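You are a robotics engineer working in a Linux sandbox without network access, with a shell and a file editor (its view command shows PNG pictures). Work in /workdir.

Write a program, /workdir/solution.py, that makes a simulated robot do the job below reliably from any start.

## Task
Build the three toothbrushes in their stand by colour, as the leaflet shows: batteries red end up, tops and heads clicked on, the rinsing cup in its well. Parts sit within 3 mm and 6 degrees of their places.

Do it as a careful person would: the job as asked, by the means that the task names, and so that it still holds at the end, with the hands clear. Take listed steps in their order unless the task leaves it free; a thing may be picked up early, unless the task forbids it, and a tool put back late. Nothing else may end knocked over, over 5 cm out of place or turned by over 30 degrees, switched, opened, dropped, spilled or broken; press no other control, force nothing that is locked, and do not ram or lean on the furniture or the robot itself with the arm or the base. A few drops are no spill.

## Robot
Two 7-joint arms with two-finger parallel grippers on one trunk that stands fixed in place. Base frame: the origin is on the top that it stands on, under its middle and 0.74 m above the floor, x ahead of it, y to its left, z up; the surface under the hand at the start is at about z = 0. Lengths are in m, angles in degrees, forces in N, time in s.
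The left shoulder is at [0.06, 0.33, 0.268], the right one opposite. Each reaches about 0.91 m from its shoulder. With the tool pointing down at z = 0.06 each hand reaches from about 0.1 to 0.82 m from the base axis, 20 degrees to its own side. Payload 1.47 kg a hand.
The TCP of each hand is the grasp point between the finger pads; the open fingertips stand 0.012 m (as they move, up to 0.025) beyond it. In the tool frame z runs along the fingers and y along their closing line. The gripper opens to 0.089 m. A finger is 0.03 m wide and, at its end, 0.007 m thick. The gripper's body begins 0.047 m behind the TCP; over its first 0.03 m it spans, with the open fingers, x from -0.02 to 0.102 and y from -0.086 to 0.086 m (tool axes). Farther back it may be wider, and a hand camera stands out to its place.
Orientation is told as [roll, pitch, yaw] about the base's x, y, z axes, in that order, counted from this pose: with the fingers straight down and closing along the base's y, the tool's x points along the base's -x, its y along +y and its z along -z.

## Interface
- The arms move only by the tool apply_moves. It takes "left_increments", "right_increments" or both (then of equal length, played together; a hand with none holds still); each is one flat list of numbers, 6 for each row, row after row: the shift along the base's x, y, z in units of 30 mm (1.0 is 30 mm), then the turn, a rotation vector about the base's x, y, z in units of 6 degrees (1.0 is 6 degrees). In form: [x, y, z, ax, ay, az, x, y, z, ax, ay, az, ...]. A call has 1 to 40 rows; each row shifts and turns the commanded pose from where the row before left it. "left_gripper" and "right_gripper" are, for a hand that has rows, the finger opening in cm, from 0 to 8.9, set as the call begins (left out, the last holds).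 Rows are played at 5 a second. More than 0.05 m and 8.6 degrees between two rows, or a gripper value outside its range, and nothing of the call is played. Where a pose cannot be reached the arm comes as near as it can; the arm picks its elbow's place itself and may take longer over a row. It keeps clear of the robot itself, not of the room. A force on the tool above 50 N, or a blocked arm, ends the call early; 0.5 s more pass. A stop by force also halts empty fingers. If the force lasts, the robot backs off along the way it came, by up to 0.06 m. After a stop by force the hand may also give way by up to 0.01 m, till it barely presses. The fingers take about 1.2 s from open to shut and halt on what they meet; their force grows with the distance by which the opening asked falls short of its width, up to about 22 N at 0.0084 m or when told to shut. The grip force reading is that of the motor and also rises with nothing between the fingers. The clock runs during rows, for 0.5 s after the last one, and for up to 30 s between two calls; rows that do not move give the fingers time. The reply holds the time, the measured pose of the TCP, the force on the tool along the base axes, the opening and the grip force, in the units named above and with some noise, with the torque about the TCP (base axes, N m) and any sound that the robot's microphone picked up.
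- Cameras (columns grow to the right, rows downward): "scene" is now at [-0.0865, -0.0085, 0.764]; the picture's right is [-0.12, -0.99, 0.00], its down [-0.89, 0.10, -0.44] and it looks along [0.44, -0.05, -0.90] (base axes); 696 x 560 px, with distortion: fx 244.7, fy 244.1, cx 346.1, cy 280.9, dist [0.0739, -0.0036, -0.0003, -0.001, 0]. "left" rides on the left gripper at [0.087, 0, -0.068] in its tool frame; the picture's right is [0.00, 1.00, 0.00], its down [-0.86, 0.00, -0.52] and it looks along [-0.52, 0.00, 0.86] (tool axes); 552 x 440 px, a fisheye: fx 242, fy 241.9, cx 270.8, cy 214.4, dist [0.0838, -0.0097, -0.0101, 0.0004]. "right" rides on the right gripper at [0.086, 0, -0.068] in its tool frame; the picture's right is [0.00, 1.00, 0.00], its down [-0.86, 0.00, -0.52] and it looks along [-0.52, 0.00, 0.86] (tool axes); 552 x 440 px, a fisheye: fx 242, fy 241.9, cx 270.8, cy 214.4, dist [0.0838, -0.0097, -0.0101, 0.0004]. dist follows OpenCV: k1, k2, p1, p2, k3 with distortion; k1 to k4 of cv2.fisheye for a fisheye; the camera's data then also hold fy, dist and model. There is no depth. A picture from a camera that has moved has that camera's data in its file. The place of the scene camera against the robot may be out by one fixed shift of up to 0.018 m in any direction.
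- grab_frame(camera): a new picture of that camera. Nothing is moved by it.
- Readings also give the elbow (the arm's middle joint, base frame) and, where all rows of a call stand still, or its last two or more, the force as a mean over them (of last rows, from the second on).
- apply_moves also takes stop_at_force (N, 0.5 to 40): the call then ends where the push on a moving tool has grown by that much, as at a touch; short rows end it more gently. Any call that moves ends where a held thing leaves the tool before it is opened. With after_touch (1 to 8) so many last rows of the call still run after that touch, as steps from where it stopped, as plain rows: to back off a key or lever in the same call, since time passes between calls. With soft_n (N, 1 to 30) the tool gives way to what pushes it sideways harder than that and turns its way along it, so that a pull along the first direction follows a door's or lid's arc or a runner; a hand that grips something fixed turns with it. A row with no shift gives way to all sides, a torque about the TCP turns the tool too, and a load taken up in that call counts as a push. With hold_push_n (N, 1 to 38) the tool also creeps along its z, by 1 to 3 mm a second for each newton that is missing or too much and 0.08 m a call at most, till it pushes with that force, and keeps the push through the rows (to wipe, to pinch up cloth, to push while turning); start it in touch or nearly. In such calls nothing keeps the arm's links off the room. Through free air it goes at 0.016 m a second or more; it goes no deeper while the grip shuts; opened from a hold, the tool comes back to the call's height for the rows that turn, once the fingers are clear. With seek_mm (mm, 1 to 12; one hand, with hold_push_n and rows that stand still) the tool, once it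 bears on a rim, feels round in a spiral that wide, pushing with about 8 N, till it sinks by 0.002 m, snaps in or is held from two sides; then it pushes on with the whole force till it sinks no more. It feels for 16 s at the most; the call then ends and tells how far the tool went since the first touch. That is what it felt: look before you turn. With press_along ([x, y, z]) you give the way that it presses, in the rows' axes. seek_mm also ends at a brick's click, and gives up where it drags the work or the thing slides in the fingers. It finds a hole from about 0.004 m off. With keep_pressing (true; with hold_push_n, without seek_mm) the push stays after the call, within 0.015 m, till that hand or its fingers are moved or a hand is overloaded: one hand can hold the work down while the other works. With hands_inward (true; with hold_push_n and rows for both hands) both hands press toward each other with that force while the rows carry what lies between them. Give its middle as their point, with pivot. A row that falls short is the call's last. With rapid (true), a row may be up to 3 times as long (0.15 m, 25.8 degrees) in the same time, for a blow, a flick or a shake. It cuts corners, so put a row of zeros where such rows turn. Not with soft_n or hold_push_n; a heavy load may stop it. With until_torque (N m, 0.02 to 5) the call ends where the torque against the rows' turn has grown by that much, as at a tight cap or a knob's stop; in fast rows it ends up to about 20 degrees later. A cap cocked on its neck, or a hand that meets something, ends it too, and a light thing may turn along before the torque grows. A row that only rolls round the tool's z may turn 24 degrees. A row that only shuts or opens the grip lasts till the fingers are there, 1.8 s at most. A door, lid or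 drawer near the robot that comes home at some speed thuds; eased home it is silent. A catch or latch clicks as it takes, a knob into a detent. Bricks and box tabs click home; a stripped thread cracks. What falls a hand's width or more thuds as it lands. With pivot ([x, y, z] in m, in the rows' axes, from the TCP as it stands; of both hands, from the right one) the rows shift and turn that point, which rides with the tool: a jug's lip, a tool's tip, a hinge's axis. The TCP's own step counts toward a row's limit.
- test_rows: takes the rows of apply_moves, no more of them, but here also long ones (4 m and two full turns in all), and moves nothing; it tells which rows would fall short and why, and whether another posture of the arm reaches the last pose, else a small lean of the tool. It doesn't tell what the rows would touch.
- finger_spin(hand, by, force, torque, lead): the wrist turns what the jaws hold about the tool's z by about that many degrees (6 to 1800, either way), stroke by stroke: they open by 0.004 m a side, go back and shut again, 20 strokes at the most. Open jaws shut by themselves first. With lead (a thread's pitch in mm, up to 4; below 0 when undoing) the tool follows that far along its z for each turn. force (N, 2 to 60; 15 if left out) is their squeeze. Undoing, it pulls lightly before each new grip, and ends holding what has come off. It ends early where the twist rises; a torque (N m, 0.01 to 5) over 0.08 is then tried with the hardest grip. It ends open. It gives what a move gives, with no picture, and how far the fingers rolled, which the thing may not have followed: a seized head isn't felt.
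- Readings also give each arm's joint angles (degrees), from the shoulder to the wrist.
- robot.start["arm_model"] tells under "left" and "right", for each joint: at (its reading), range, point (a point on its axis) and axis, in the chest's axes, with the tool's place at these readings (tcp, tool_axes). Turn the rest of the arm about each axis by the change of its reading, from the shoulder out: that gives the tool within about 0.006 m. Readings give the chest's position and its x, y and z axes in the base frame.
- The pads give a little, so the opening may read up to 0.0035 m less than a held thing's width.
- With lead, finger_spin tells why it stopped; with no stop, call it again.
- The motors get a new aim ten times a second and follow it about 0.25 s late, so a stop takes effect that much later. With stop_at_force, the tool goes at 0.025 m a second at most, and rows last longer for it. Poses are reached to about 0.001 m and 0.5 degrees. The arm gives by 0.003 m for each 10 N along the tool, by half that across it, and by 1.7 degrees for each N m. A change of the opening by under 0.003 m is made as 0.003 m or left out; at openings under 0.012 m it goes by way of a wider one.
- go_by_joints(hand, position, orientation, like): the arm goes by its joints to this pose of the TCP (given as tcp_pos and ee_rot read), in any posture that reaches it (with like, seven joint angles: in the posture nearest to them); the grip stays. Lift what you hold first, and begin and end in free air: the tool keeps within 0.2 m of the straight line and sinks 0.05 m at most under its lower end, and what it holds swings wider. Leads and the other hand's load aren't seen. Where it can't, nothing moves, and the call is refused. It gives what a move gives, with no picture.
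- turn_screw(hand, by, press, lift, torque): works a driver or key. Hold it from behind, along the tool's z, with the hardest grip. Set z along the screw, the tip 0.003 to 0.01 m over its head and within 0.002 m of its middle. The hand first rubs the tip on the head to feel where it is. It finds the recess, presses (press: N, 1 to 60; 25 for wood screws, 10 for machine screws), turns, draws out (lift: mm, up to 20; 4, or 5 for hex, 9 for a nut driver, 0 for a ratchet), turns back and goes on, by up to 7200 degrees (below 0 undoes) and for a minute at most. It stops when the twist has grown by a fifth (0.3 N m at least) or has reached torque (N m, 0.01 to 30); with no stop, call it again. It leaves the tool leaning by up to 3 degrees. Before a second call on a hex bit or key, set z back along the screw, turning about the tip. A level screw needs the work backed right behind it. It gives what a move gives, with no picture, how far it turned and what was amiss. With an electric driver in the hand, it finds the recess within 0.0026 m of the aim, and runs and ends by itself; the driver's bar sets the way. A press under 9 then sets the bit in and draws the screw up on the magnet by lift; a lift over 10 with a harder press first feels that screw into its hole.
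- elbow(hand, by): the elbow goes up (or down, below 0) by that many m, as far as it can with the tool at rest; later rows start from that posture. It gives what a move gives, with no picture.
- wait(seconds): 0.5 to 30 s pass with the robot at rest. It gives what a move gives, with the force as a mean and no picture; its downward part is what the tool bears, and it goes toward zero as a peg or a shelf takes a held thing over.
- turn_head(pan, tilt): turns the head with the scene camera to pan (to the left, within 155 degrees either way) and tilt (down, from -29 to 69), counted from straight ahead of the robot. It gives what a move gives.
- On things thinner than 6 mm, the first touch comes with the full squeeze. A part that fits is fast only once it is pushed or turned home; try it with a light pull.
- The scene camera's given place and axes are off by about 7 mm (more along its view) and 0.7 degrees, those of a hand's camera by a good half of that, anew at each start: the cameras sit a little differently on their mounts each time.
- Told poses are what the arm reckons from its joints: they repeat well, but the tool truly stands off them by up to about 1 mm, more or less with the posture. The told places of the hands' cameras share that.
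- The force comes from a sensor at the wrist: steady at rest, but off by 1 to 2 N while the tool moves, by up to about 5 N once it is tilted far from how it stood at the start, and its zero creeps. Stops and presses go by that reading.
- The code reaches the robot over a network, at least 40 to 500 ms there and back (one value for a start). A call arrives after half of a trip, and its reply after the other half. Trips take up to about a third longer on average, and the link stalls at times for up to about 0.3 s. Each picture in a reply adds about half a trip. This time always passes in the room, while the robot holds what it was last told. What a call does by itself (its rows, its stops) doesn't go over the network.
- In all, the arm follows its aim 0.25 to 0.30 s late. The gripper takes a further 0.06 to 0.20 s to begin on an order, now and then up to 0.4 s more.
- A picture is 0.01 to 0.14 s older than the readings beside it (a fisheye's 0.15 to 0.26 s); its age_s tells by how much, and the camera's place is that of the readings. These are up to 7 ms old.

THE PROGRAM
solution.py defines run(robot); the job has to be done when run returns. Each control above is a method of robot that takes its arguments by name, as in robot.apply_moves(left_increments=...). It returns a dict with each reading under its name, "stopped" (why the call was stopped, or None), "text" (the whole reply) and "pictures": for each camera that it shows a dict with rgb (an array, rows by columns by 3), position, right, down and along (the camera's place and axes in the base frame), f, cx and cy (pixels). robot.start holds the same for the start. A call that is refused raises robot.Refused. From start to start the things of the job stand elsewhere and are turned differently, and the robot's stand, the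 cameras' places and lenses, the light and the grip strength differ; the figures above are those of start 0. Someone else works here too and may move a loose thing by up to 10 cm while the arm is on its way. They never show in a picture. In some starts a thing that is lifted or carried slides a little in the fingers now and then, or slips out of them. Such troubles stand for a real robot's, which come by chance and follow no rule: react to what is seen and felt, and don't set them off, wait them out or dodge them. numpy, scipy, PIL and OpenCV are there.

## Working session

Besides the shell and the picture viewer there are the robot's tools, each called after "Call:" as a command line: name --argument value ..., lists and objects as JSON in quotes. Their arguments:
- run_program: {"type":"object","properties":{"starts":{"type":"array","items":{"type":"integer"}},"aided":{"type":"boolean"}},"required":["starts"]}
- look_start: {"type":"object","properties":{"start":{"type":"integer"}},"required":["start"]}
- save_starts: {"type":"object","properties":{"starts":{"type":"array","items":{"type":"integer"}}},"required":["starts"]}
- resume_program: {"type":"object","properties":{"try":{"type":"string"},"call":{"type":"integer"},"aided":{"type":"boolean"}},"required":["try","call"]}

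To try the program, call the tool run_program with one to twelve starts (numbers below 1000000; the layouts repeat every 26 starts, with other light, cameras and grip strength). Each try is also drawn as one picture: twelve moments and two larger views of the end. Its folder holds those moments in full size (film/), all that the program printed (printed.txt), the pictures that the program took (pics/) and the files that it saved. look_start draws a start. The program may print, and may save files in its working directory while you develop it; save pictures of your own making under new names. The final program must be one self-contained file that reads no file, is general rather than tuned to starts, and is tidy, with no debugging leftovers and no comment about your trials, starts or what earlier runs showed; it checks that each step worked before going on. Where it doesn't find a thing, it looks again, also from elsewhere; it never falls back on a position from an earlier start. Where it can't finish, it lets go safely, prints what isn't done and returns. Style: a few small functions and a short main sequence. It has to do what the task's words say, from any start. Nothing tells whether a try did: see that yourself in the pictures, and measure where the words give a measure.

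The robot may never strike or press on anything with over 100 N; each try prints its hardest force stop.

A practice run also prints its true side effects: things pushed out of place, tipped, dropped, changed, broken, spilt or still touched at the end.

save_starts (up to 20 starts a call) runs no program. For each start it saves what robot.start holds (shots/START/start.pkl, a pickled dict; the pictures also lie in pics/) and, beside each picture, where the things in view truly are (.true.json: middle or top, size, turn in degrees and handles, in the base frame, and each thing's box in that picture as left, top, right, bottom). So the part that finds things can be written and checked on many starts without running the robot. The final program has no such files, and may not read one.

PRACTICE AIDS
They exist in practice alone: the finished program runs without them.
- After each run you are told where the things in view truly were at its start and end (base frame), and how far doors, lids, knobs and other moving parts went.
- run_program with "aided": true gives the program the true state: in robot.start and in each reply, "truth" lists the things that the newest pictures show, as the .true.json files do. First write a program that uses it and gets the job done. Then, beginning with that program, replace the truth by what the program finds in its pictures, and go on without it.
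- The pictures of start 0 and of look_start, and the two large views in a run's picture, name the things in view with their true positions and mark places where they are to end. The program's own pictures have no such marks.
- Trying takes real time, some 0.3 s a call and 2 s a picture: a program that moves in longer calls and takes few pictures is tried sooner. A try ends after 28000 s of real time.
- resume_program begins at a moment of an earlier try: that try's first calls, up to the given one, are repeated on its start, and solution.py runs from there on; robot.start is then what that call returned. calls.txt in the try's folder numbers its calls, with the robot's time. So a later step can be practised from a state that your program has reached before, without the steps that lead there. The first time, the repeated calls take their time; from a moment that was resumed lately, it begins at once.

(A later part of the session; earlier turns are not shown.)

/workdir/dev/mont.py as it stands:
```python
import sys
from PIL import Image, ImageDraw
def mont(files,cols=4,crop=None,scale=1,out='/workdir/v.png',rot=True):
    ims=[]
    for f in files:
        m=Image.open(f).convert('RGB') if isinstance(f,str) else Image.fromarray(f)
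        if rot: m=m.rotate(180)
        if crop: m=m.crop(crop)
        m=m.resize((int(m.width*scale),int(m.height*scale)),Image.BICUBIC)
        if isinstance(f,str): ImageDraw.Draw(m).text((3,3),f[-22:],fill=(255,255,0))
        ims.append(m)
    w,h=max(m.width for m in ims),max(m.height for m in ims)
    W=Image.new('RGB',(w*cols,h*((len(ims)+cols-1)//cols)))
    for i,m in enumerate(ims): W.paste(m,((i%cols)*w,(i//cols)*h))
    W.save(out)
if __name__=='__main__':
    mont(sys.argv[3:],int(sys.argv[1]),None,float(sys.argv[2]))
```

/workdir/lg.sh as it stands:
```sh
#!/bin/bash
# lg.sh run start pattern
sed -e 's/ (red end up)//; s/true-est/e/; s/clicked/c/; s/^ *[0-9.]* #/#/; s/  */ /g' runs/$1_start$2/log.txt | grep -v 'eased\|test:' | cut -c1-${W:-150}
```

Call:
run_program --starts '[57,59,63,64,65,66]' --aided true

```text
start 57: the program ran to its end; ended at 2849 s after 1373 calls; force stops 0; side effects: none; picture: runs/033_start57/film.png
truly, at the start (base frame, m): toothbrush stand middle [0.229, -0.038, 0.015], turned -16.0 degrees; rinsing cup middle [0.166, -0.3, 0.041], turned 88.0 degrees; blue brush grip middle [0.457, 0.004, 0.037], turned 162.0 degrees; battery middle [0.183, -0.159, 0.025], turned -144.0 degrees; pink brush grip middle [0.237, 0.178, 0.037], turned 49.0 degrees; battery middle [0.288, -0.226, 0.025], turned 99.0 degrees; green brush grip middle [0.318, 0.1, 0.037], turned 51.0 degrees; battery middle [0.453, -0.075, 0.025], turned 23.0 degrees; blue motor top middle [0.286, 0.329, 0.014], turned -83.0 degrees; blue brush head middle [0.427, -0.258, 0.054], turned -83.0 degrees; pink motor top middle [0.434, 0.171, 0.014], turned 144.0 degrees; pink brush head middle [0.433, -0.307, 0.054], turned -82.0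 degrees; green motor top middle [0.508, 0.244, 0.014], turned 97.0 degrees; green brush head middle [0.42, -0.208, 0.054], turned -83.0 degrees; parts block middle [0.4, -0.261, 0.016], turned -83.0 degrees; leaflet middle [0.666, 0.045, 0.133], turned -91.0 degrees
truly, at the end (base frame, m): toothbrush stand middle [0.229, -0.038, 0.015], turned -16.0 degrees; rinsing cup middle [0.166, -0.3, 0.041], turned 88.0 degrees; blue brush grip middle [0.136, -0.007, 0.047], turned 170.0 degrees; pink brush grip middle [0.194, -0.024, 0.047], turned 17.0 degrees; green brush grip middle [0.252, -0.04, 0.047], turned 57.0 degrees; blue motor top middle [0.136, -0.007, 0.113], turned -15.0 degrees; blue brush head middle [0.136, -0.009, 0.171], turned -15.0 degrees; pink motor top middle [0.194, -0.024, 0.113], turned -17.0 degrees; pink brush head middle [0.31, -0.142, 0.008], turned -74.0 degrees; green motor top middle [0.252, -0.04, 0.113], turned -15.0 degrees; green brush head middle [0.251, -0.041, 0.171], turned -15.0 degrees; parts block middle [0.399, -0.26, 0.016], turned -83.0 degrees
the blue grip slipped out of the fingers; looking again
the pink battery (red end up) slipped out of the fingers; looking again
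the blue top slipped out of the fingers; looking again
the pink top slipped out of the fingers; looking again
the pink head slipped out of the fingers; looking again
the fingers did not close on the pink head; looking again
the fingers did not close on the pink head; looking again
the fingers did not close on the pink head; looking again
the fingers did not close on the pink head; looking again
the fingers did not close on the pink head; looking again
the fingers did not close on the pink head; looking again
the fingers did not close on the pink head; looking again
the fingers did not close on the pink head; looking again
giving up: the pink head cannot be built in
not done: pink head, yellow cup

start 59: the program ran to its end; ended at 2124 s after 1179 calls; force stops 0; side effects: none; picture: runs/033_start59/film.png
truly, at the start (base frame, m): toothbrush stand middle [0.379, -0.165, 0.015], turned -164.0 degrees; rinsing cup middle [0.296, -0.53, 0.041], turned -140.0 degrees; blue brush grip middle [0.173, 0.225, 0.037], turned 125.0 degrees; battery middle [0.334, -0.339, 0.025], turned -34.0 degrees; pink brush grip middle [0.389, 0.078, 0.037], turned -15.0 degrees; battery middle [0.238, -0.44, 0.025], turned -83.0 degrees; green brush grip middle [0.265, 0.286, 0.037], turned 129.0 degrees; battery middle [0.212, -0.207, 0.025], turned 54.0 degrees; blue motor top middle [0.47, 0.2, 0.014], turned -3.0 degrees; blue brush head middle [0.462, -0.42, 0.054], turned -99.0 degrees; pink motor top middle [0.306, -0.021, 0.037], turned -87.0 degrees; pink brush head middle [0.454, -0.47, 0.054], turned -99.0 degrees; green motor top middle [0.319, 0.035, 0.037], turned -76.0 degrees; green brush head middle [0.469, -0.371, 0.054], turned -99.0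 degrees; leaflet middle [0.651, -0.159, 0.133], turned -86.0 degrees; parts block middle [0.436, -0.416, 0.016], turned -99.0 degrees
truly, at the end (base frame, m): toothbrush stand middle [0.379, -0.165, 0.015], turned -164.0 degrees; rinsing cup middle [0.293, -0.193, 0.051], turned -81.0 degrees; blue brush grip middle [0.474, -0.143, 0.047], turned -102.0 degrees; pink brush grip middle [0.416, -0.158, 0.047], turned 79.0 degrees; green brush grip middle [0.359, -0.175, 0.047], turned 130.0 degrees; blue motor top middle [0.474, -0.143, 0.113], turned -165.0 degrees; blue brush head middle [0.473, -0.141, 0.171], turned -164.0 degrees; pink motor top middle [0.416, -0.158, 0.113], turned -166.0 degrees; pink brush head middle [0.415, -0.157, 0.171], turned -164.0 degrees; green motor top middle [0.359, -0.175, 0.113], turned -163.0 degrees; green brush head middle [0.359, -0.173, 0.171], turned -165.0 degrees; parts block middle [0.435, -0.418, 0.016], turned -99.0 degrees
the pink grip slipped out of the fingers; looking again
the blue battery (red end up) slipped out of the fingers; looking again
the green top slipped out of the fingers; looking again
the green top slipped out of the fingers; looking again
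the green top slipped out of the fingers; looking again
the green head slipped out of the fingers; looking again
the yellow cup slipped out of the fingers; looking again
the toothbrushes are built and the cup is in its well

start 63: the program ran to its end; ended at 769 s after 569 calls; force stops 0; side effects: none; picture: runs/033_start63/film.png
truly, at the start (base frame, m): toothbrush stand middle [0.281, 0.05, 0.015], turned -92.0 degrees; rinsing cup middle [0.275, -0.369, 0.041], turned 103.0 degrees; blue brush grip middle [0.195, 0.449, 0.037], turned -114.0 degrees; battery middle [0.173, 0.072, 0.025], turned -38.0 degrees; pink brush grip middle [0.162, 0.218, 0.037], turned -139.0 degrees; battery middle [0.437, -0.042, 0.025], turned 150.0 degrees; green brush grip middle [0.442, 0.121, 0.037], turned -166.0 degrees; battery middle [0.104, -0.091, 0.025], turned -175.0 degrees; blue motor top middle [0.401, 0.42, 0.014], turned -30.0 degrees; blue brush head middle [0.32, -0.207, 0.054], turned -106.0 degrees; pink motor top middle [0.434, 0.227, 0.014], turned -175.0 degrees; pink brush head middle [0.307, -0.255, 0.054], turned -106.0 degrees; green motor top middle [0.41, 0.327, 0.014], turned -4.0 degrees; green brush head middle [0.334, -0.159, 0.054], turned -106.0 degrees; leaflet middle [0.619, 0.124, 0.133], turned -93.0 degrees; parts block middle [0.295, -0.2, 0.016], turned -106.0 degrees
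truly, at the end (base frame, m): toothbrush stand middle [0.281, 0.05, 0.015], turned -92.0 degrees; rinsing cup middle [0.275, -0.369, 0.041], turned 103.0 degrees; blue brush grip middle [0.288, 0.148, 0.047], turned 169.0 degrees; battery middle [0.173, 0.072, 0.025], turned -38.0 degrees; pink brush grip middle [0.094, 0.241, 0.015], turned -85.0 degrees; battery middle [0.437, -0.042, 0.025], turned 150.0 degrees; green brush grip middle [0.283, 0.028, 0.047], turned 163.0 degrees; battery middle [0.104, -0.091, 0.025], turned -175.0 degrees; blue motor top middle [0.401, 0.42, 0.014], turned -30.0 degrees; blue brush head middle [0.32, -0.207, 0.054], turned -106.0 degrees; pink motor top middle [0.434, 0.227, 0.014], turned -175.0 degrees; pink brush head middle [0.307, -0.255, 0.054], turned -106.0 degrees; green motor top middle [0.41, 0.327, 0.014], turned -4.0 degrees; green brush head middle [0.334, -0.159, 0.054], turned -106.0 degrees; parts block middle [0.295, -0.2, 0.016], turned -106.0 degrees
the pink grip slipped out of the fingers; looking again
the fingers did not close on the pink grip; looking again
no hand gets a close look; looking again
no hand gets a close look; looking again
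no hand gets a close look; looking again
no hand gets a close look; looking again
no hand gets a close look; looking again
no hand gets a close look; looking again
no hand gets a close look; looking again
giving up: the pink grip cannot be built in
not done: pink grip, blue battery (red end up), pink battery (red end up), green battery (red end up), blue top, pink top, green top, blue head, pink head, green head, yellow cup

start 64: the program ran to its end; ended at 1998 s after 1208 calls; force stops 0; side effects: none; picture: runs/033_start64/film.png
truly, at the start (base frame, m): toothbrush stand middle [0.381, -0.057, 0.015], turned 38.0 degrees; rinsing cup middle [0.237, -0.445, 0.041], turned -162.0 degrees; blue brush grip middle [0.223, 0.291, 0.037], turned 79.0 degrees; battery middle [0.175, -0.256, 0.025], turned -58.0 degrees; pink brush grip middle [0.556, 0.252, 0.037], turned 97.0 degrees; battery middle [0.234, -0.333, 0.025], turned 112.0 degrees; green brush grip middle [0.457, 0.23, 0.037], turned 97.0 degrees; battery middle [0.333, -0.267, 0.025], turned 4.0 degrees; blue motor top middle [0.384, 0.359, 0.014], turned 129.0 degrees; blue brush head middle [0.473, -0.31, 0.054], turned -101.0 degrees; pink motor top middle [0.403, 0.165, 0.014], turned 97.0 degrees; pink brush head middle [0.464, -0.359, 0.054], turned -101.0 degrees; green motor top middle [0.293, 0.223, 0.014], turned -51.0 degrees; green brush head middle [0.482, -0.261, 0.054], turned -101.0 degrees; parts block middle [0.447, -0.305, 0.016], turned -101.0 degrees; leaflet middle [0.655, -0.064, 0.133], turned -84.0 degrees
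truly, at the end (base frame, m): toothbrush stand middle [0.381, -0.057, 0.015], turned 38.0 degrees; rinsing cup middle [0.449, 0.002, 0.051], turned -11.0 degrees; blue brush grip middle [0.302, -0.113, 0.047], turned 103.0 degrees; pink brush grip middle [0.349, -0.076, 0.047], turned 45.0 degrees; green brush grip middle [0.396, -0.039, 0.047], turned 91.0 degrees; blue motor top middle [0.302, -0.113, 0.113], turned 38.0 degrees; blue brush head middle [0.303, -0.115, 0.171], turned 38.0 degrees; pink motor top middle [0.349, -0.076, 0.113], turned 37.0 degrees; pink brush head middle [0.35, -0.077, 0.171], turned 38.0 degrees; green motor top middle [0.396, -0.039, 0.113], turned 39.0 degrees; green brush head middle [0.397, -0.04, 0.171], turned 37.0 degrees; parts block middle [0.447, -0.304, 0.016], turned -100.0 degrees
the green grip slipped out of the fingers; looking again
the blue battery (red end up) slipped out of the fingers; looking again
the fingers did not close on the blue top; looking again
the pink top slipped out of the fingers; looking again
the blue head slipped out of the fingers; looking again
the front of the blue head is not to be seen; looking again
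the front of the blue head is not to be seen; looking again
the yellow cup slipped out of the fingers; looking again
the toothbrushes are built and the cup is in its well

start 65: the program ran to its end; ended at 1981 s after 1147 calls; force stops 0; side effects: none; picture: runs/033_start65/film.png
truly, at the start (base frame, m): toothbrush stand middle [0.231, -0.013, 0.015], turned -164.0 degrees; rinsing cup middle [0.147, -0.463, 0.041], turned -26.0 degrees; blue brush grip middle [0.385, 0.176, 0.037], turned -74.0 degrees; battery middle [0.187, -0.127, 0.025], turned 129.0 degrees; pink brush grip middle [0.403, 0.328, 0.037], turned 44.0 degrees; battery middle [0.386, -0.47, 0.025], turned 18.0 degrees; green brush grip middle [0.482, -0.125, 0.037], turned -173.0 degrees; battery middle [0.221, -0.389, 0.025], turned -31.0 degrees; blue motor top middle [0.483, 0.258, 0.014], turned 3.0 degrees; blue brush head middle [0.473, -0.287, 0.054], turned -95.0 degrees; pink motor top middle [0.461, 0.077, 0.014], turned -4.0 degrees; pink brush head middle [0.468, -0.337, 0.054], turned -95.0 degrees; green motor top middle [0.297, 0.166, 0.014], turned 62.0 degrees; green brush head middle [0.477, -0.237, 0.054], turned -95.0 degrees; parts block middle [0.447, -0.285, 0.016], turned -95.0 degrees; leaflet middle [0.652, -0.157, 0.133], turned -97.0 degrees
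truly, at the end (base frame, m): toothbrush stand middle [0.231, -0.014, 0.015], turned -164.0 degrees; rinsing cup middle [0.146, -0.043, 0.051], turned -48.0 degrees; blue brush grip middle [0.327, 0.011, 0.047], turned 33.0 degrees; pink brush grip middle [0.268, -0.007, 0.047], turned -21.0 degrees; green brush grip middle [0.211, -0.024, 0.047], turned -139.0 degrees; blue motor top middle [0.327, 0.011, 0.113], turned -164.0 degrees; blue brush head middle [0.326, 0.012, 0.171], turned -164.0 degrees; pink motor top middle [0.268, -0.007, 0.113], turned -165.0 degrees; pink brush head middle [0.268, -0.005, 0.171], turned -164.0 degrees; green motor top middle [0.211, -0.024, 0.113], turned -162.0 degrees; green brush head middle [0.211, -0.023, 0.171], turned -164.0 degrees; parts block middle [0.446, -0.285, 0.016], turned -95.0 degrees
the blue grip slipped out of the fingers; looking again
the pink battery (red end up) slipped out of the fingers; looking again
the green top slipped out of the fingers; looking again
the blue head slipped out of the fingers; looking again
the yellow cup slipped out of the fingers; looking again
the yellow cup slipped out of the fingers; looking again
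the toothbrushes are built and the cup is in its well

start 66: the program ran to its end; ended at 2295 s after 1093 calls; force stops 0; side effects: none; picture: runs/033_start66/film.png
truly, at the start (base frame, m): toothbrush stand middle [0.269, 0.014, 0.015], turned 8.0 degrees; rinsing cup middle [0.438, -0.452, 0.041], turned -49.0 degrees; blue brush grip middle [0.51, 0.122, 0.037], turned 42.0 degrees; battery middle [0.467, -0.222, 0.025], turned -101.0 degrees; pink brush grip middle [0.449, -0.008, 0.037], turned -3.0 degrees; battery middle [0.578, -0.161, 0.025], turned -23.0 degrees; green brush grip middle [0.208, 0.255, 0.037], turned 128.0 degrees; battery middle [0.529, -0.233, 0.025], turned 4.0 degrees; blue motor top middle [0.424, 0.247, 0.014], turned 89.0 degrees; blue brush head middle [0.396, -0.249, 0.054], turned -101.0 degrees; pink motor top middle [0.393, 0.149, 0.014], turned 91.0 degrees; pink brush head middle [0.387, -0.298, 0.054], turned -101.0 degrees; green motor top middle [0.497, 0.211, 0.014], turned 34.0 degrees; green brush head middle [0.406, -0.2, 0.054], turned -101.0 degrees; parts block middle [0.37, -0.244, 0.016], turned -101.0 degrees; leaflet middle [0.662, 0.086, 0.133], turned -90.0 degrees
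truly, at the end (base frame, m): toothbrush stand middle [0.269, 0.014, 0.015], turned 8.0 degrees; rinsing cup middle [0.438, -0.452, 0.041], turned -49.0 degrees; blue brush grip middle [0.173, 0.003, 0.047], turned -10.0 degrees; pink brush grip middle [0.232, 0.013, 0.047], turned 20.0 degrees; green brush grip middle [0.291, 0.022, 0.047], turned 86.0 degrees; battery middle [0.172, 0.003, 0.071], turned 59.0 degrees; blue motor top middle [0.016, 0.148, 0.014], turned 21.0 degrees; blue brush head middle [0.396, -0.249, 0.054], turned -101.0 degrees; pink motor top middle [0.232, 0.013, 0.113], turned 9.0 degrees; pink brush head middle [0.387, -0.298, 0.054], turned -101.0 degrees; green motor top middle [0.291, 0.022, 0.113], turned 8.0 degrees; green brush head middle [0.406, -0.2, 0.054], turned -101.0 degrees; parts block middle [0.37, -0.244, 0.016], turned -101.0 degrees
the green grip slipped out of the fingers; looking again
the blue battery (red end up) slipped out of the fingers; looking again
the blue top slipped out of the fingers; looking again
no hand can get at the blue top; looking again
no hand can get at the blue top; looking again
the green top slipped out of the fingers; looking again
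no hand can get at the blue top; looking again
no hand can get at the blue top; looking again
no hand can get at the blue top; looking again
no hand can get at the blue top; looking again
no hand can get at the blue top; looking again
no hand can get at the blue top; looking again
giving up: the blue top cannot be built in
not done: blue top, blue head, pink head, green head, yellow cup
```

```bash
cd /workdir; ./lg.sh 033 57 | awk '/DROP pink head/{f=1} f' | head -50; echo ======; ./lg.sh 033 63 | awk '/DROP/{f=1} f' | head -50
```

```text
#809 DROP pink head 0.5 (353.7 -122.7 188.9)
#810 txt: heard: thud
#811 PRINT the pink head slipped out of the fingers; looking again
#825 slow hop 1.6 [31.2, -24.4, 0.9, 128.7, 0.5, 75.5, -18.2] [-18.3, -40.8, -0.5, 139.8, -0.4, 80.7, -8.6]
#841 fallen pink head 0.73 taken False (343.6 -126.8 6.9) (-152.5 85.8) e (-1.5 0.8 -1.6) tilt 87
#841 found pink head (343.4 -126.9 7.5) (-152.5 90.0) e (-1.2 1.0 0.5) tilt 87
#848 stand 0.84 (-0.9 -0.8) -0.1
#848 seated pink head 0.00 0.00 (193.7 -23.6 134.0) e (117.9 -119.0 -162.5) tilt 87 dyaw -47
#864 fallen pink head 0.75 taken True (344.0 -127.1 6.7) (-153.0 86.9) e (-1.7 0.8 -0.7) tilt 87
#865 PLAN pink head right cost 4.9 from (30.0 -15.0 3.0) tw 9 p -3 to (44.0 -2.2 2.8) tw -51 p -0
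#871 relocated pink head 0.77 (342.6 -128.4 6.7) e (-0.0 1.7 -0.7) tilt 87
#875 PRINT the fingers did not close on the pink head; looking again
#906 fallen pink head 0.74 taken False (343.5 -126.5 7.3) (-153.2 85.9) e (-1.2 0.1 -1.9) tilt 87
#906 found pink head (343.2 -126.2 7.5) (-152.6 90.0) e (-1.0 0.3 0.5) tilt 87
#913 stand 0.83 (-1.2 -1.0) -0.1
#913 seated pink head 0.00 0.00 (193.6 -23.6 134.0) e (118.1 -119.0 -162.5) tilt 87 dyaw -48
#929 fallen pink head 0.77 taken True (344.0 -126.7 6.9) (-153.6 86.9) e (-1.5 0.1 -0.8) tilt 87
#930 PLAN pink head right cost 5.1 from (29.9 -14.9 3.0) tw 10 p -3 to (44.0 -2.2 2.8) tw -51 p 0
#936 relocated pink head 0.73 (342.8 -127.7 6.9) e (-0.1 0.8 -0.8) tilt 87
#940 PRINT the fingers did not close on the pink head; looking again
#946 PLAN green head right cost 0.3 from (42.1 -20.6 6.2) tw 12 p -0 to (25.1 -4.0 17.8) tw -18 p -0
#951 relocated green head 0.93 (421.7 -205.9 18.0) e (-0.3 -1.8 -0.5) tilt 0 dyaw -0
#959 held 0.77 o 13.7 slid (-1.0 -0.3 -0.5) e (1.1 -0.6 0.8) tilt 1 dyaw 0
#959 stand 0.93 (0.1 1.2) 0.1
#962 felt foot (255.9 -39.9 149.7) Fz 0.6 o 13.7
#965 held 0.78 o 13.7 slid (0.2 -0.2 0.0) e (0.2 0.0 0.5) tilt 2 dyaw 1
#965 stand 0.94 (0.2 0.2) 0.1
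#965 twisted green head 0.00 (255.7 -40.7 169.0) e (0.2 0.0 0.5) tilt 2 dyaw 0
#971 lowered foot (251.7 -37.7 145.9) Fz 1.1 o 13.2
#972 txt: heard: snap
#972 pressed foot (253.7 -34.6 134.4) Fz 17.7 o 13.2
#980 stand 0.89 (-0.1 -0.3) -0.1
#980 seated green head 0.97 1.00 (251.8 -39.0 133.2) e (-0.1 0.4 1.3) tilt 1 dyaw 1
#1009 fallen pink head 0.74 taken False (344.5 -127.9 7.2) (-155.9 86.4) e (-1.3 0.1 -1.5) tilt 87
#1009 found pink head (344.3 -127.8 7.5) (-155.7 90.0) e (-1.1 0.1 0.5) tilt 87
#1016 stand 0.77 (-1.0 -1.0) -0.2
#1016 seated pink head 0.00 0.00 (193.6 -23.6 134.0) e (118.0 -119.0 -162.5) tilt 87 dyaw -50
#1032 fallen pink head 0.75 taken False (344.9 -128.1 6.6) (-156.1 87.0) e (-1.6 0.2 -0.6) tilt 87
#1032 found pink head (344.3 -127.8 7.5) (-155.7 90.0) e (-1.1 0.1 0.5) tilt 87
#1033 PLAN pink head right cost 5.1 from (29.8 -14.9 2.8) tw 13 p -0 to (48.0 -10.2 2.8) tw -62 p -0
#1039 relocated pink head 0.80 (344.0 -129.0 7.5) e (-0.4 0.7 0.5) tilt 87
#1043 PRINT the fingers did not close on the pink head; looking again
#1074 fallen pink head 0.74 taken False (344.4 -127.2 6.6) (-156.2 85.9) e (-1.1 0.2 -1.2) tilt 87
#1074 found pink head (344.3 -127.3 7.5) (-156.4 90.0) e (-0.8 0.2 0.5) tilt 87
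#1081 stand 0.78 (-1.2 -1.0) -0.2
#1081 seated pink head 0.00 0.00 (193.5 -23.6 134.0) e (118.2 -118.0 -162.5) tilt 87 dyaw -51
#1097 fallen pink head 0.75 taken True (344.9 -127.5 6.8) (-156.8 87.0) e (-1.4 0.1 -0.7) tilt 87
#1098 PLAN pink head right cost 5.5 from (29.9 -14.7 3.0) tw 14 p -3 to (48.0 -10.2 2.8) tw -62 p 0
#1104 relocated pink head 0.77 (344.6 -128.2 6.8) e (-0.8 0.4 -0.7) tilt 87
#1108 PRINT the fingers did not close on the pink head; looking again
======
#116 DROP pink grip 0.0 (162.3 218.6 69.6)
#118 PRINT the pink grip slipped out of the fingers; looking again
#148 fallen pink grip 0.88 taken False (159.0 216.5 12.9) (-143.2 89.1) e (-1.4 -0.3 1.5) tilt 90
#148 found pink grip (159.9 215.9 14.8) (-143.6 90.0) e (-2.1 0.1 0.2) tilt 90
#157 stand 0.98 (-0.7 0.5) 0.1
#157 seated pink grip 0.01 0.00 (287.7 88.2 10.0) e (-159.7 105.8 -32.0) tilt 90
#175 fallen pink grip 0.84 taken False (159.1 216.3 14.7) (-143.4 90.2) e (-1.4 -0.2 0.5) tilt 90
#175 found pink grip (159.9 215.9 14.8) (-143.6 90.0) e (-2.1 0.1 0.2) tilt 90
#180 PLAN pink grip left cost 6.9 from (16.7 22.1 3.2) tw 40 p -40 to (25.8 43.9 3.2) tw 56 p -40
#185 relocated pink grip 0.75 (160.2 217.4 14.8) e (-2.5 -1.3 0.2) tilt 90
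#189 PRINT the fingers did not close on the pink grip; looking again
#219 fallen pink grip 0.80 taken False (132.8 245.4 12.4) (-175.0 89.4) e (-2.0 -1.2 2.2) tilt 90
#219 found pink grip (133.8 245.0 14.8) (-175.4 90.0) e (-2.9 -1.0 0.2) tilt 90
#228 stand 0.96 (-0.8 0.5) 0.0
#228 seated pink grip 0.03 0.00 (287.5 88.3 10.0) e (-193.5 152.7 -32.0) tilt 90
#243 PRINT no hand gets a close look; looking again
#244 PLAN green grip left cost 0.0 from (44.3 12.2 6.5) tw 28 p -0 to (28.5 2.8 7.5) tw 21 p -0
#249 relocated green grip 0.72 (444.6 122.1 0.0) e (-2.6 -1.1 0.0) tilt 0
#258 held 0.84 o 29.1 slid (0.4 1.5 0.5) e (-2.9 0.3 -0.7) tilt 0
#258 stand 0.84 (0.0 -0.1) 0.1
#261 lowered foot (286.2 27.9 10.7) Fz 1.1 o 29.1
#265 stand 0.75 (0.4 -0.2) 0.0
#265 seated green grip 0.81 1.00 (285.6 28.3 10.7) e (-2.6 -0.3 -0.7) tilt 0
#295 fallen pink grip 0.84 taken False (132.9 245.2 12.8) (-175.2 89.8) e (-2.0 -1.0 2.1) tilt 90
#295 found pink grip (133.8 245.0 14.8) (-175.3 90.0) e (-2.9 -1.0 0.2) tilt 90
#304 stand 0.95 (-0.9 0.4) -0.0
#304 seated pink grip 0.03 0.00 (287.5 88.3 10.0) e (-193.5 152.7 -32.0) tilt 90
#319 PRINT no hand gets a close look; looking again
#345 fallen pink grip 0.79 taken False (132.8 245.0 12.1) (-175.5 89.3) e (-1.9 -1.1 2.5) tilt 90
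#345 found pink grip (134.0 245.1 14.8) (-174.9 90.0) e (-3.1 -0.8 0.2) tilt 90
#354 stand 0.96 (-0.7 0.7) -0.0
#354 seated pink grip 0.01 0.00 (287.6 88.4 10.0) e (-193.6 152.6 -32.0) tilt 90
#369 PRINT no hand gets a close look; looking again
#395 fallen pink grip 0.81 taken False (132.6 245.3 12.5) (-175.2 89.8) e (-1.8 -1.2 2.4) tilt 90
#395 found pink grip (133.7 245.3 14.8) (-175.1 90.0) e (-2.9 -1.1 0.2) tilt 90
#404 stand 0.96 (-0.8 0.6) -0.0
#404 seated pink grip 0.03 0.00 (287.7 88.4 10.0) e (-193.7 152.6 -32.0) tilt 90
#419 PRINT no hand gets a close look; looking again
#445 fallen pink grip 0.81 taken False (132.9 245.1 12.8) (-175.3 89.9) e (-2.0 -1.0 2.1) tilt 90
#445 found pink grip (134.0 244.8 14.8) (-175.2 90.0) e (-3.1 -0.8 0.2) tilt 90
#454 stand 0.97 (-0.7 0.2) -0.1
#454 seated pink grip 0.01 0.00 (287.6 87.8 10.0) e (-193.6 153.2 -32.0) tilt 90
#469 PRINT no hand gets a close look; looking again
#495 fallen pink grip 0.80 taken False (132.5 245.4 12.3) (-175.0 89.6) e (-1.6 -1.2 2.4) tilt 90
#495 found pink grip (133.7 245.2 14.8) (-175.1 90.0) e (-2.9 -1.0 0.2) tilt 90
#504 stand 0.96 (-0.8 0.4) -0.0
#504 seated pink grip 0.03 0.00 (287.5 87.9 10.0) e (-193.5 153.1 -32.0) tilt 90
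#519 PRINT no hand gets a close look; looking again
#545 fallen pink grip 0.82 taken False (132.8 245.0 12.9) (-175.1 89.9) e (-1.9 -0.9 2.1) tilt 90
#545 found pink grip (133.8 244.9 14.8) (-175.2 90.0) e (-2.9 -0.8 0.2) tilt 90
```

```bash
cd /workdir && ./lg.sh 033 66 | awk '/DROP blue top/{f=1} f' | head -20; echo =====; ./lg.sh 033 64 | awk '/DROP blue head/{f=1} f' | head -70; cat dev/off.py dev/t15.py
```

```text
#420 DROP blue top 0.5 (286.4 77.8 150.8)
#421 txt: heard: thud
#422 PRINT the blue top slipped out of the fingers; looking again
#432 slow hop 1.6 [40.9, -14.7, 0.9, 120.3, 0.1, 74.4, -138.0] [31.2, -24.4, 0.9, 128.8, 0.4, 75.3, -18.1]
#442 slow hop 1.5 [-4.8, -39.3, -1.1, 139.0, -0.5, 80.2, -155.6] [40.8, -14.6, 1.0, 120.3, 0.3, 74.2, -138.3]
#445 slow hop 1.6 [40.8, -14.6, 1.0, 120.3, 0.3, 74.2, -138.3] [30.9, -24.4, 1.2, 128.8, 0.6, 75.3, -18.1]
#451 fallen blue top 0.92 taken False (-1.4 180.2 12.5) (-60.4 85.4) e (-0.8 -0.1 -1.5) tilt 94
#451 found blue top (1.3 179.8 16.0) (-66.0 94.0) e (-0.3 1.9 0.6) tilt 94
#458 stand 0.87 (-0.1 -1.6) 0.2
#458 seated blue top 0.00 0.00 (171.7 3.0 76.0) e (-155.7 145.0 -99.0) tilt 94 dyaw 12
#480 fallen blue top 0.89 taken True (0.0 182.0 16.9) (-66.5 95.1) e (1.3 -0.2 0.4) tilt 94
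#480 PRINT no hand can get at the blue top; looking again
#506 fallen blue top 0.91 taken False (-1.4 180.3 12.9) (-60.3 85.3) e (-0.9 -0.3 -1.9) tilt 94
#506 found blue top (0.5 180.7 16.0) (-65.6 94.0) e (0.2 0.9 0.6) tilt 94
#513 stand 0.87 (-0.4 -1.2) 0.3
#513 seated blue top 0.00 0.00 (171.5 3.2 76.0) e (-155.5 144.8 -99.0) tilt 94 dyaw 12
#535 fallen blue top 0.93 taken False (0.2 182.1 16.3) (-66.3 94.7) e (1.1 -0.3 0.7) tilt 94
#535 found blue top (0.5 180.7 16.0) (-65.6 94.0) e (0.2 0.9 0.6) tilt 94
#535 PRINT no hand can get at the blue top; looking again
#536 PLAN pink top left cost 4.0 from (39.2 15.0 3.0) tw -92 p 55 to (30.6 15.2 3.7) tw -83 p -39
=====
#740 DROP blue head 0.3 (441.3 -231.1 171.9)
#741 txt: heard: thud
#742 PRINT the blue head slipped out of the fingers; looking again
#771 fallen blue head 0.30 taken False (445.0 -243.8 -12.2) (108.3 13.2) e (-0.0 5.7 30.7) tilt 0
#771 found blue head (441.7 -230.3 18.0) (0.0 0.0) e (0.7 -1.3 -0.5) tilt 0 dyaw 1
#778 stand 0.93 (-0.2 -0.6) 0.3
#778 seated blue head 0.00 0.00 (302.7 -113.6 134.0) e (135.8 -115.4 -116.5) tilt 0 dyaw -141
#785 relocated blue head 0.63 (440.2 -230.0 18.0) e (2.2 -1.6 -0.5) tilt 0 dyaw 1
#785 faced blue head 0.31 (440.2 -230.0 18.0) e (2.2 -1.5 -0.5) tilt 0 dyaw -1
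#792 relocated blue head 0.64 (441.3 -232.3 18.0) e (-0.8 3.8 -0.5) tilt 0 dyaw -89
#792 faced blue head 0.96 (441.3 -232.3 18.0) e (1.1 0.9 -0.5) tilt 0 dyaw -3
#799 relocated blue head 0.63 (439.7 -230.3 18.0) e (2.8 -1.1 -0.5) tilt 0 dyaw -3
#799 faced blue head 0.43 (439.7 -230.3 18.0) e (2.7 -1.2 -0.5) tilt 0 dyaw -0
#806 relocated blue head 0.67 (441.6 -232.3 18.0) e (-1.2 3.8 -0.5) tilt 0 dyaw -93
#806 faced blue head 0.96 (441.6 -232.3 18.0) e (0.8 0.8 -0.5) tilt 0 dyaw -0
#813 relocated blue head 0.61 (440.0 -230.1 18.0) e (2.4 -1.4 -0.5) tilt 0 dyaw -0
#813 faced blue head 0.39 (440.0 -230.1 18.0) e (2.4 -1.4 -0.5) tilt 0 dyaw -0
#820 relocated blue head 0.65 (441.4 -232.4 18.0) e (-0.9 3.9 -0.5) tilt 0 dyaw -90
#820 faced blue head 0.95 (441.4 -232.4 18.0) e (1.1 0.9 -0.5) tilt 0 dyaw -1
#820 PRINT the front of the blue head is not to be seen; looking again
#846 fallen blue head 0.28 taken False (444.6 -231.4 -11.8) (0.0 0.0) e (-5.9 2.5 29.3) tilt 0 dyaw -131
#846 found blue head (441.7 -230.4 18.0) (0.0 0.0) e (0.8 -1.2 -0.5) tilt 0 dyaw 3
#853 stand 0.93 (0.1 -0.6) 0.3
#853 seated blue head 0.00 0.00 (302.8 -113.7 134.0) e (135.7 -115.4 -116.5) tilt 0 dyaw -141
#860 relocated blue head 0.62 (440.3 -230.2 18.0) e (2.1 -1.5 -0.5) tilt 0 dyaw 3
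#860 faced blue head 0.32 (440.3 -230.2 18.0) e (2.2 -1.3 -0.5) tilt 0 dyaw 0
#867 relocated blue head 0.59 (441.2 -232.7 18.0) e (-0.6 4.1 -0.5) tilt 0 dyaw -87
#867 faced blue head 0.96 (441.2 -232.7 18.0) e (1.2 1.2 -0.5) tilt 0 dyaw -1
#874 relocated blue head 0.61 (440.4 -230.4 18.0) e (2.1 -1.1 -0.5) tilt 0 dyaw -1
#874 faced blue head 0.36 (440.4 -230.4 18.0) e (2.1 -1.2 -0.5) tilt 0 dyaw 1
#881 relocated blue head 0.63 (441.3 -232.5 18.0) e (-0.9 4.0 -0.5) tilt 0 dyaw -91
#881 faced blue head 0.96 (441.3 -232.5 18.0) e (1.1 1.1 -0.5) tilt 0 dyaw -1
#888 relocated blue head 0.60 (439.7 -230.0 18.0) e (2.8 -1.5 -0.5) tilt 0 dyaw -1
#888 faced blue head 0.36 (439.7 -230.0 18.0) e (2.8 -1.5 -0.5) tilt 0 dyaw 0
#895 relocated blue head 0.64 (441.3 -232.3 18.0) e (-0.8 3.7 -0.5) tilt 0 dyaw -91
#895 faced blue head 0.96 (441.3 -232.3 18.0) e (1.1 0.8 -0.5) tilt 0 dyaw -1
#895 PRINT the front of the blue head is not to be seen; looking again
#896 PLAN pink head right cost 0.4 from (46.5 -35.7 6.2) tw 7 p -0 to (35.0 -7.6 17.8) tw -87 p -0
#901 relocated pink head 0.96 (466.1 -358.5 18.0) e (-0.7 -1.0 -0.5) tilt 0 dyaw -0
#909 held 0.82 o 13.2 slid (1.8 -0.7 -2.0) e (-1.8 0.1 1.9) tilt 0 dyaw 1
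#909 stand 0.91 (-0.2 0.6) -0.3
#912 felt foot (353.3 -72.5 148.0) Fz 1.0 o 13.2
#915 held 0.77 o 13.2 slid (-0.8 0.6 0.0) e (-1.1 -0.2 0.6) tilt 0 dyaw 1
#915 stand 0.91 (-0.2 0.1) -0.0
#915 twisted pink head 0.00 (352.6 -71.9 168.9) e (-1.1 -0.2 0.6) tilt 0 dyaw 0
#921 lowered foot (349.6 -75.6 145.3) Fz 1.1 o 13.2
#922 txt: heard: snap
#922 pressed foot (351.8 -73.3 133.0) Fz 17.4 o 13.2
#930 stand 0.89 (-0.1 0.0) 0.0
#930 seated pink head 0.94 1.00 (349.8 -75.5 133.4) e (-1.4 0.4 1.1) tilt 0 dyaw -0
#934 PLAN green head right cost 3.0 from (48.4 -26.0 6.2) tw 20 p -0 to (39.6 -3.8 17.8) tw -87 p -0
#939 relocated green head 0.91 (484.6 -260.0 18.0) e (-0.2 -0.4 -0.5) tilt 0 dyaw -0
#947 held 0.71 o 13.2 slid (0.7 -1.2 -1.1) e (-0.8 0.1 1.2) tilt 1 dyaw -0
#947 stand 0.92 (0.3 -0.3) -0.1
#952 felt foot (400.6 -36.3 148.8) Fz 0.9 o 13.2
#955 held 0.74 o 13.2 slid (0.1 0.6 -0.0) e (-1.3 -0.3 0.8) tilt 1 dyaw 0
#955 stand 0.92 (0.0 -0.0) 0.0
#955 twisted green head 0.00 (400.7 -35.7 169.7) e (-1.4 -0.4 0.8) tilt 1 dyaw -2
#958 lowered foot (397.0 -38.2 144.9) Fz 1.8 o 13.2
#959 txt: heard: snap
#959 pressed foot (398.8 -36.8 133.1) Fz 12.7 o 13.2
#967 stand 0.93 (0.2 0.0) -0.1
#967 seated green head 0.95 1.00 (397.5 -38.8 133.0) e (-2.0 0.8 1.5) tilt 0 dyaw -1
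#996 fallen blue head 0.31 taken False (443.8 -242.5 -11.7) (107.6 12.9) e (0.0 5.5 30.1) tilt 0
#996 found blue head (441.2 -229.5 18.0) (0.0 0.0) e (0.3 -1.1 -0.5) tilt 0 dyaw 3
#1003 stand 0.86 (0.6 -0.9) -0.0
#1003 seated blue head 0.00 0.00 (303.1 -113.6 134.0) e (134.4 -114.4 -116.5) tilt 0 dyaw -140
#1010 relocated blue head 0.57 (439.2 -229.0 18.0) e (2.2 -1.7 -0.5) tilt 0 dyaw 3
#1010 faced blue head 0.75 (439.2 -229.0 18.0) e (2.2 -1.5 -0.5) tilt 0 dyaw -1
#1011 PLAN blue head right cost 2.8 from (43.9 -22.9 6.2) tw 26 p -0 to (30.3 -11.4 17.8) tw -87 p -0
import sys,pickle,glob,time,json
sys.path[:0]=['/workdir','/workdir/dev']
import numpy as np,cv2
from mont import mont
np.set_printoptions(suppress=True,linewidth=220,precision=2)
import os
exec(''.join(open(f).read() for f in sorted(glob.glob('/workdir/src/*.py'))))
SETS={int(f.split('start')[1].split('/')[0]):f for f in glob.glob('/workdir/runs/01[01]_*/views.pkl')}
def dataset(s):
    o=pickle.load(open(SETS[s],'rb')); M={'left':np.eye(4),'right':np.eye(4)}
    V=[]
    for x in o:
        v=View(x['pic'],M[x['side']]); v.side=x['side']; v.tag=x['tag']; V.append(v)
    T={}
    for x in o:
        for t in x['truth']: T[(t['name'],tuple(t['centre']))]=t
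    return V,list(T.values())
def u8(v): return np.clip(v.rgb*255,0,255).astype(np.uint8)
def classes(v):
    im=np.zeros(v.rgb.shape,np.uint8)+90
    for c,col in dict(white=(255,255,255),dark=(0,0,0),wood=(150,80,20),blue=(0,0,255),green=(0,200,0),pink=(255,100,200),red=(255,0,0),yellow=(255,255,0)).items(): im[v.mask(c)>0]=col
    return im
def overlay(v,items,scale=3,pad=30):
    im=cv2.resize(u8(v),None,fx=scale,fy=scale,interpolation=cv2.INTER_CUBIC); U=[]
    for pieces,T in items:
        for P,N in outline(pieces,inv(v.frame)@T):
            if not len(P): continue
            uv=(v.project(P)+.5)*scale-.5; U.append(uv)
            for u in uv: cv2.circle(im,(int(round(u[0])),int(round(u[1]))),1,(255,255,255),-1)
    U=np.concatenate(U); a=np.maximum(U.min(0)-pad,0).astype(int); b=(U.max(0)+pad).astype(int)
    return im[a[1]:b[1],a[0]:b[0]]
def true_stand(T):
    st=[t for t in T if 'stand' in t['name']][0]
    return pose(np.array([*st['centre'][:2],0])+pose(yaw=st['yaw'])[:3,:3]@[-.0368,.0044,0],st['yaw']+90)
from PIL import Image
class Run:
    def __init__(s,name):
        s.dir=glob.glob(f'/workdir/runs/{name}*')[0]; d=pickle.load(open(s.dir+'/record.pkl','rb')); s.rec=d['record']; s.mounts=d['mounts']; s.stand=d['stand']
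    def view(s,n):
        grabs=[int(l.split()[0]) for l in open(s.dir+'/calls.txt') if 'grab_frame' in l]
        f=glob.glob(f'{s.dir}/pics/{s.pics()[grabs.index(n)]:03d}_*.json')[0]; p=json.load(open(f)); side=f.split('_')[-1][:-5]
        p['rgb']=np.array(Image.open(f[:-5]+'.png').convert('RGB'))
        v=View(p,s.mounts[side].copy()); v.side=side; return v
    def pics(s): return sorted(int(os.path.basename(f).split('_')[0]) for f in glob.glob(s.dir+'/pics/*.json') if not os.path.basename(f).startswith('000'))
KINDS={k.name:k for k in (GRIP,BATTERY,TOP,HEAD,CUP)}
def part_of(r): return Part(KINDS[r['kind']],r['colour'],r['T'])
NAME={'grip':'brush grip','top':'motor top','head':'brush head','cup':'cup','battery':'battery'}
def true_err(part,T,truth):
    c=put(T,np.array([0,0,part.kind.length/2]))
    L=[t for t in truth if NAME[part.kind.name] in t['name'] and (part.kind in(BATTERY,CUP) or part.colour in t['name'])]
    t=min(L,key=lambda t:norm(c-t['centre'])); e=np.array(t['centre'])-c
    if part.kind is HEAD: e=e+T[:3,0]*.0025
    return e,wrapped(t['yaw']+90-yaw_of(T)),t['tilt']
from off import *
R=Run(sys.argv[1]); V=[R.view(int(a)) for a in sys.argv[2:]]
mont([u8(v) for v in V]+[classes(v) for v in V],len(V))
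```

```bash
cd /workdir && sed -n 183,190p runs/033_start63/calls.txt | cut -c1-200; sed -n 872,876p runs/033_start57/calls.txt | cut -c1-200; cd dev && python3 t15.py 033_start63 185 && cp v.png /workdir/v.png 2>/dev/null; ls -la /workdir/v.png; cat mont.py; ls ../runs/033_start63 ../runs/033_start63/film
```

```text
183 278.0 s apply_moves
184 279.1 s wait
185 279.1 s grab_frame
186 280.0 s apply_moves
187 287.6 s apply_moves
188 289.8 s apply_moves
189 291.9 s apply_moves
190 293.3 s apply_moves
872 1834.0 s apply_moves
873 1841.9 s apply_moves
874 1844.1 s apply_moves
875 1846.2 s apply_moves
876 1847.9 s apply_moves
-rw-r--r-- 1 agent agent 306564 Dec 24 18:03 /workdir/v.png
import sys
from PIL import Image, ImageDraw
def mont(files,cols=4,crop=None,scale=1,out='/workdir/v.png',rot=True):
    ims=[]
    for f in files:
        m=Image.open(f).convert('RGB') if isinstance(f,str) else Image.fromarray(f)
        if rot: m=m.rotate(180)
        if crop: m=m.crop(crop)
        m=m.resize((int(m.width*scale),int(m.height*scale)),Image.BICUBIC)
        if isinstance(f,str): ImageDraw.Draw(m).text((3,3),f[-22:],fill=(255,255,0))
        ims.append(m)
    w,h=max(m.width for m in ims),max(m.height for m in ims)
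    W=Image.new('RGB',(w*cols,h*((len(ims)+cols-1)//cols)))
    for i,m in enumerate(ims): W.paste(m,((i%cols)*w,(i//cols)*h))
    W.save(out)
if __name__=='__main__':
    mont(sys.argv[3:],int(sys.argv[1]),None,float(sys.argv[2]))
../runs/033_start63:
calls.txt
film
film.png
log.txt
pics
printed.txt
record.pkl
solution.py

../runs/033_start63/film:
00_0s.png
01_27s.png
02_65s.png
03_86s.png
04_131s.png
05_170s.png
06_247s.png
07_306s.png
08_437s.png
09_546s.png
10_713s.png
11_769s.png
```

View /workdir/v.png

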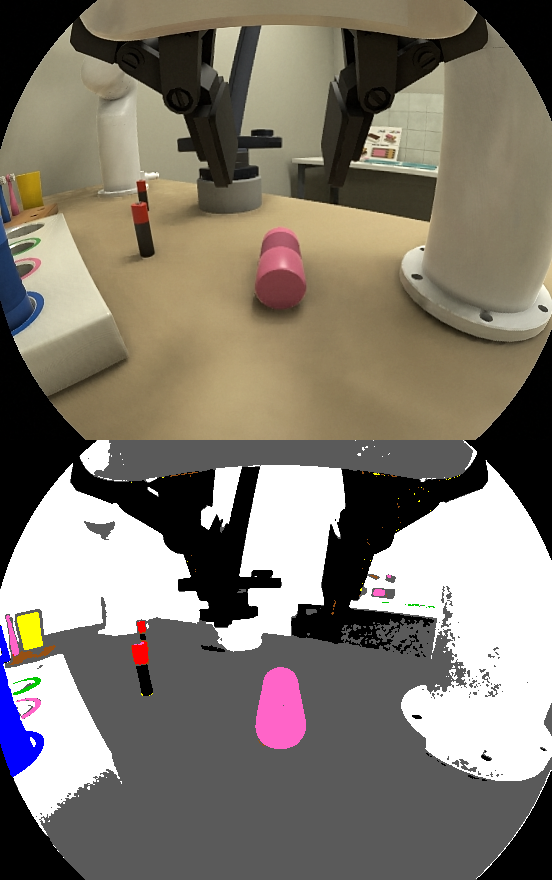

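View /workdir/runs/033_start66/film/11_2295s.png

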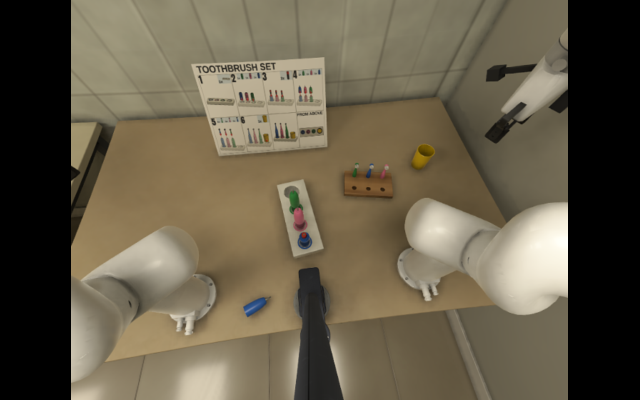

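```bash
cd /workdir/dev && cat plan.py; cat t33.py t34.py; ls ../shots
```

```text
from off import *
import off
from lay import truth
class Rb:
    Refused=KeyError
    def __init__(s,n): s.start=pickle.load(open(f'/workdir/shots/{n}/start.pkl','rb'))
    def test_rows(s,**k): return {'text':'every row is in reach'}
def bench_of(s):
    T=truth(s); b=Bench(Rb(s)); b.stand=true_stand(T)
    g=lambda n:[t for t in T if n in t['name']]
    t=(g('block') or [dict(centre=[.5,-.4],yaw=-90)])[0]; b.block=pose((*t['centre'][:2],0),t['yaw']+90)
    t=g('leaflet')[0]; b.leaflet=pose((*t['centre'][:2],0),t['yaw']+90)@pose((-.068,0,0))
    bats=g('battery')
    for p in b.parts:
        L=bats if p.kind is BATTERY else [t for t in g(NAME[p.kind.name]) if p.kind is CUP or p.colour in t['name']]
        if not L: continue
        t=L.pop(0); c=np.array(t['centre'])
        p.pose=pose((*c[:2],PEG*(p.kind is HEAD)),t['yaw']+90) if t['tilt']<20 else lying_pose(p.kind,c-.008*pose(yaw=t['yaw'])[:3,0],t['yaw'])
    for h in b.hands: h.pose=h.rest; h.joints=h.arm.posture(h.rest); h.opening=OPEN
    return b
OUT=[]
def DEBUG_plan(part,cost,hand,hold,T):
    a,e=part.pose@inv(hold),T@inv(hold); w=B.way(hand,raised(a,HOVER),raised(e,.04),boxes_of(part.kind.width,part,hold))
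    ob=B.obstacles(part); worst=max(crowding(x,boxes_of(part.kind.width,part,hold),ob) for x in w) if w else -1
    OUT.append((cost,worst,f'{part.colour[0]}-{part.kind.name} {hand.side[0]} c{cost:.1f} w{worst:.1f} p{pitch_of(a):.0f}>{pitch_of(e):.0f}'+(' table' if T[2,3]<.009 or not upright(T) else '')))
off.DEBUG_plan=DEBUG_plan
def pu(bench,hand,part,hold): global CUR; CUR=part
def sd(bench,hand,T): CUR.pose=T
off.pick_up=pu; off.set_down=sd; off.insert=lambda *a:None; off.turn_to_front=lambda *a:None
Bench.shows_seated=lambda *a:True; Bench.face=lambda *a:1; Hand.look=lambda s:None; Bench.park=lambda *a:None; Bench.make_room=lambda *a:print("  room")
if __name__=='__main__':
  for s in map(int,sys.argv[1:]):
    B=bench_of(s); OUT.clear(); t=time.time()
    for p in B.parts:
        if p.pose is None: print(s,'missing',p); p.built=True; p.pose=B.seat(p); continue
        try: place(B,p)
        except Setback as e: print(s,'FAIL',e); p.built=True
    print(s,len(OUT),f'{time.time()-t:.0f}s',' | '.join(o[2] for o in OUT if o[0]>4.5 or o[1]>1 or o[1]<0 or 'table' in o[2] and 'top' not in o[2]),flush=True)
from off import *
D=pickle.load(open('held_heads.pkl','rb'))
def arc(x,r0,r1,a0,a1): return np.array([[(x,r*np.sin(a),66.4+r*np.cos(a)) for r in np.arange(r0,r1,.25)] for a in np.radians(np.arange(a0,a1,5))])*MM
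for o in D: o['v']=View(o['picture'],o['mount'].copy())
turns=np.arange(-10,10.1,.5); ys=np.arange(-1.2,1.21,.04)
POSES=np.array([[pose((0,y*MM,0),t) for y in ys] for t in turns])
def costs(o,A,feat):
    v=o['v']; rgb=cv2.GaussianBlur(v.rgb,(0,0),.6)
    img=np.log(rgb+.03) if feat=='log' else rgb/(rgb.sum(2,keepdims=True)+.05)
    M=(o['T']@POSES).reshape(-1,4,4); out=[]
    for s in(1,-1):
        P=np.einsum('nij,pj->npi',M[:,:3,:3],(A*[1,s,1]).reshape(-1,3))+M[:,None,:3,3]
        out.append(np.diff(sample(img,v.pixels(P)).reshape(len(M),*A.shape[:2],3),axis=2))
    a,b=out
    return (((a-b)**2).sum((1,2,3))/((a**2).sum((1,2,3))+(b**2).sum((1,2,3)))).reshape(POSES.shape[:2])
B=[o for o in D if o['back']]; dy=np.array([o['dy'] for o in B]); big=abs(dy)>2.5; print(dy[big])
ARCS=dict(face=arc(4.5,4,6.3,20,120),rim=arc(-3,5.8,8.1,10,70),side=arc(0,5.8,7.6,70,140),tips=arc(-10,5,8,3,70),mid=arc(-6,5.5,8,30,80))
C={(k,f):np.array([costs(o,A,f) for o in B]) for k,A in ARCS.items() for f in('log','chrom')}
pickle.dump((C,dy),open('t33.pkl','wb'))
for k in C: print(k,np.percentile(C[k].min((1,2)),[10,50,90]))
for combo in [[('face','log'),('rim','chrom')],[('face','log'),('rim','log')],[('face','log'),('side','chrom')],[('face','log'),('rim','chrom'),('side','chrom')],[('face','log'),('tips','log')],[('face','log'),('rim','chrom'),('tips','log')],[('face','log'),('rim','log'),('tips','log')],[('face','log'),('rim','log'),('tips','log'),('mid','log')],[('face','log'),('rim','chrom'),('side','chrom'),('tips','log')]]:
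  for g in (lambda x:x,np.log):
    S=sum(g(C[k]) for k in combo); est=turns[S.min(2).argmin(1)]; e=est-dy
    print(combo,e.mean().round(1),np.percentile(abs(e),[50,90,97,100]),est[big])
from off import *
D=pickle.load(open('held_heads.pkl','rb')); t=time.time()
E=np.array([(o['back'],o['dy'],crown_twist(View(o['picture'],o['mount'].copy()),o['T'])) for o in D]); print(time.time()-t)
print(E[E[:,0]==0]); e=E[E[:,0]==1]; print(np.percentile(abs(e[:,2]-e[:,1]),[50,90,97,100]))
for k in (GRIP,BATTERY,TOP,HEAD,CUP):
    p=Part(k,'blue',pose()); f=lambda G:between_pads(p,inv(G)@p.pose); a=[f(G) for G,_ in upright_grasps(p)]
    p.pose=lying_pose(k,(0,0),0); S=[f(G) for G,_ in shifting_grasps(p)]; c=[f(G) for G,_ in righting_grasps(p)]
    print(k.name,[f'{np.ptp(x,axis=1).min()*1e3:.1f}-{np.ptp(x,axis=1).max()*1e3:.1f} mid {abs(np.mean(x,axis=1)).max()*1e3:.1f}' for x in(a,S[:60],S[60:],c)])
R=Run('031_start57'); grabs=[int(l.split()[0]) for l in open(R.dir+'/calls.txt') if 'grab_frame' in l]
for lo,hi in((329,357),(329,392),(402,430)):
    V=[R.view(g) for g in grabs if lo<g<=hi and g!=366]; t=time.time()
    T,s=find_fallen(V,Part(BATTERY,'green'),lambda P:norm(P[...,:2]-[.32,-.02],axis=-1)<.09); print(len(V),None if T is None else T[:3,3],s,time.time()-t)
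0
1
10
11
12
13
14
15
16
17
18
19
2
20
21
22
23
24
25
3
4
5
6
7
8
9
```

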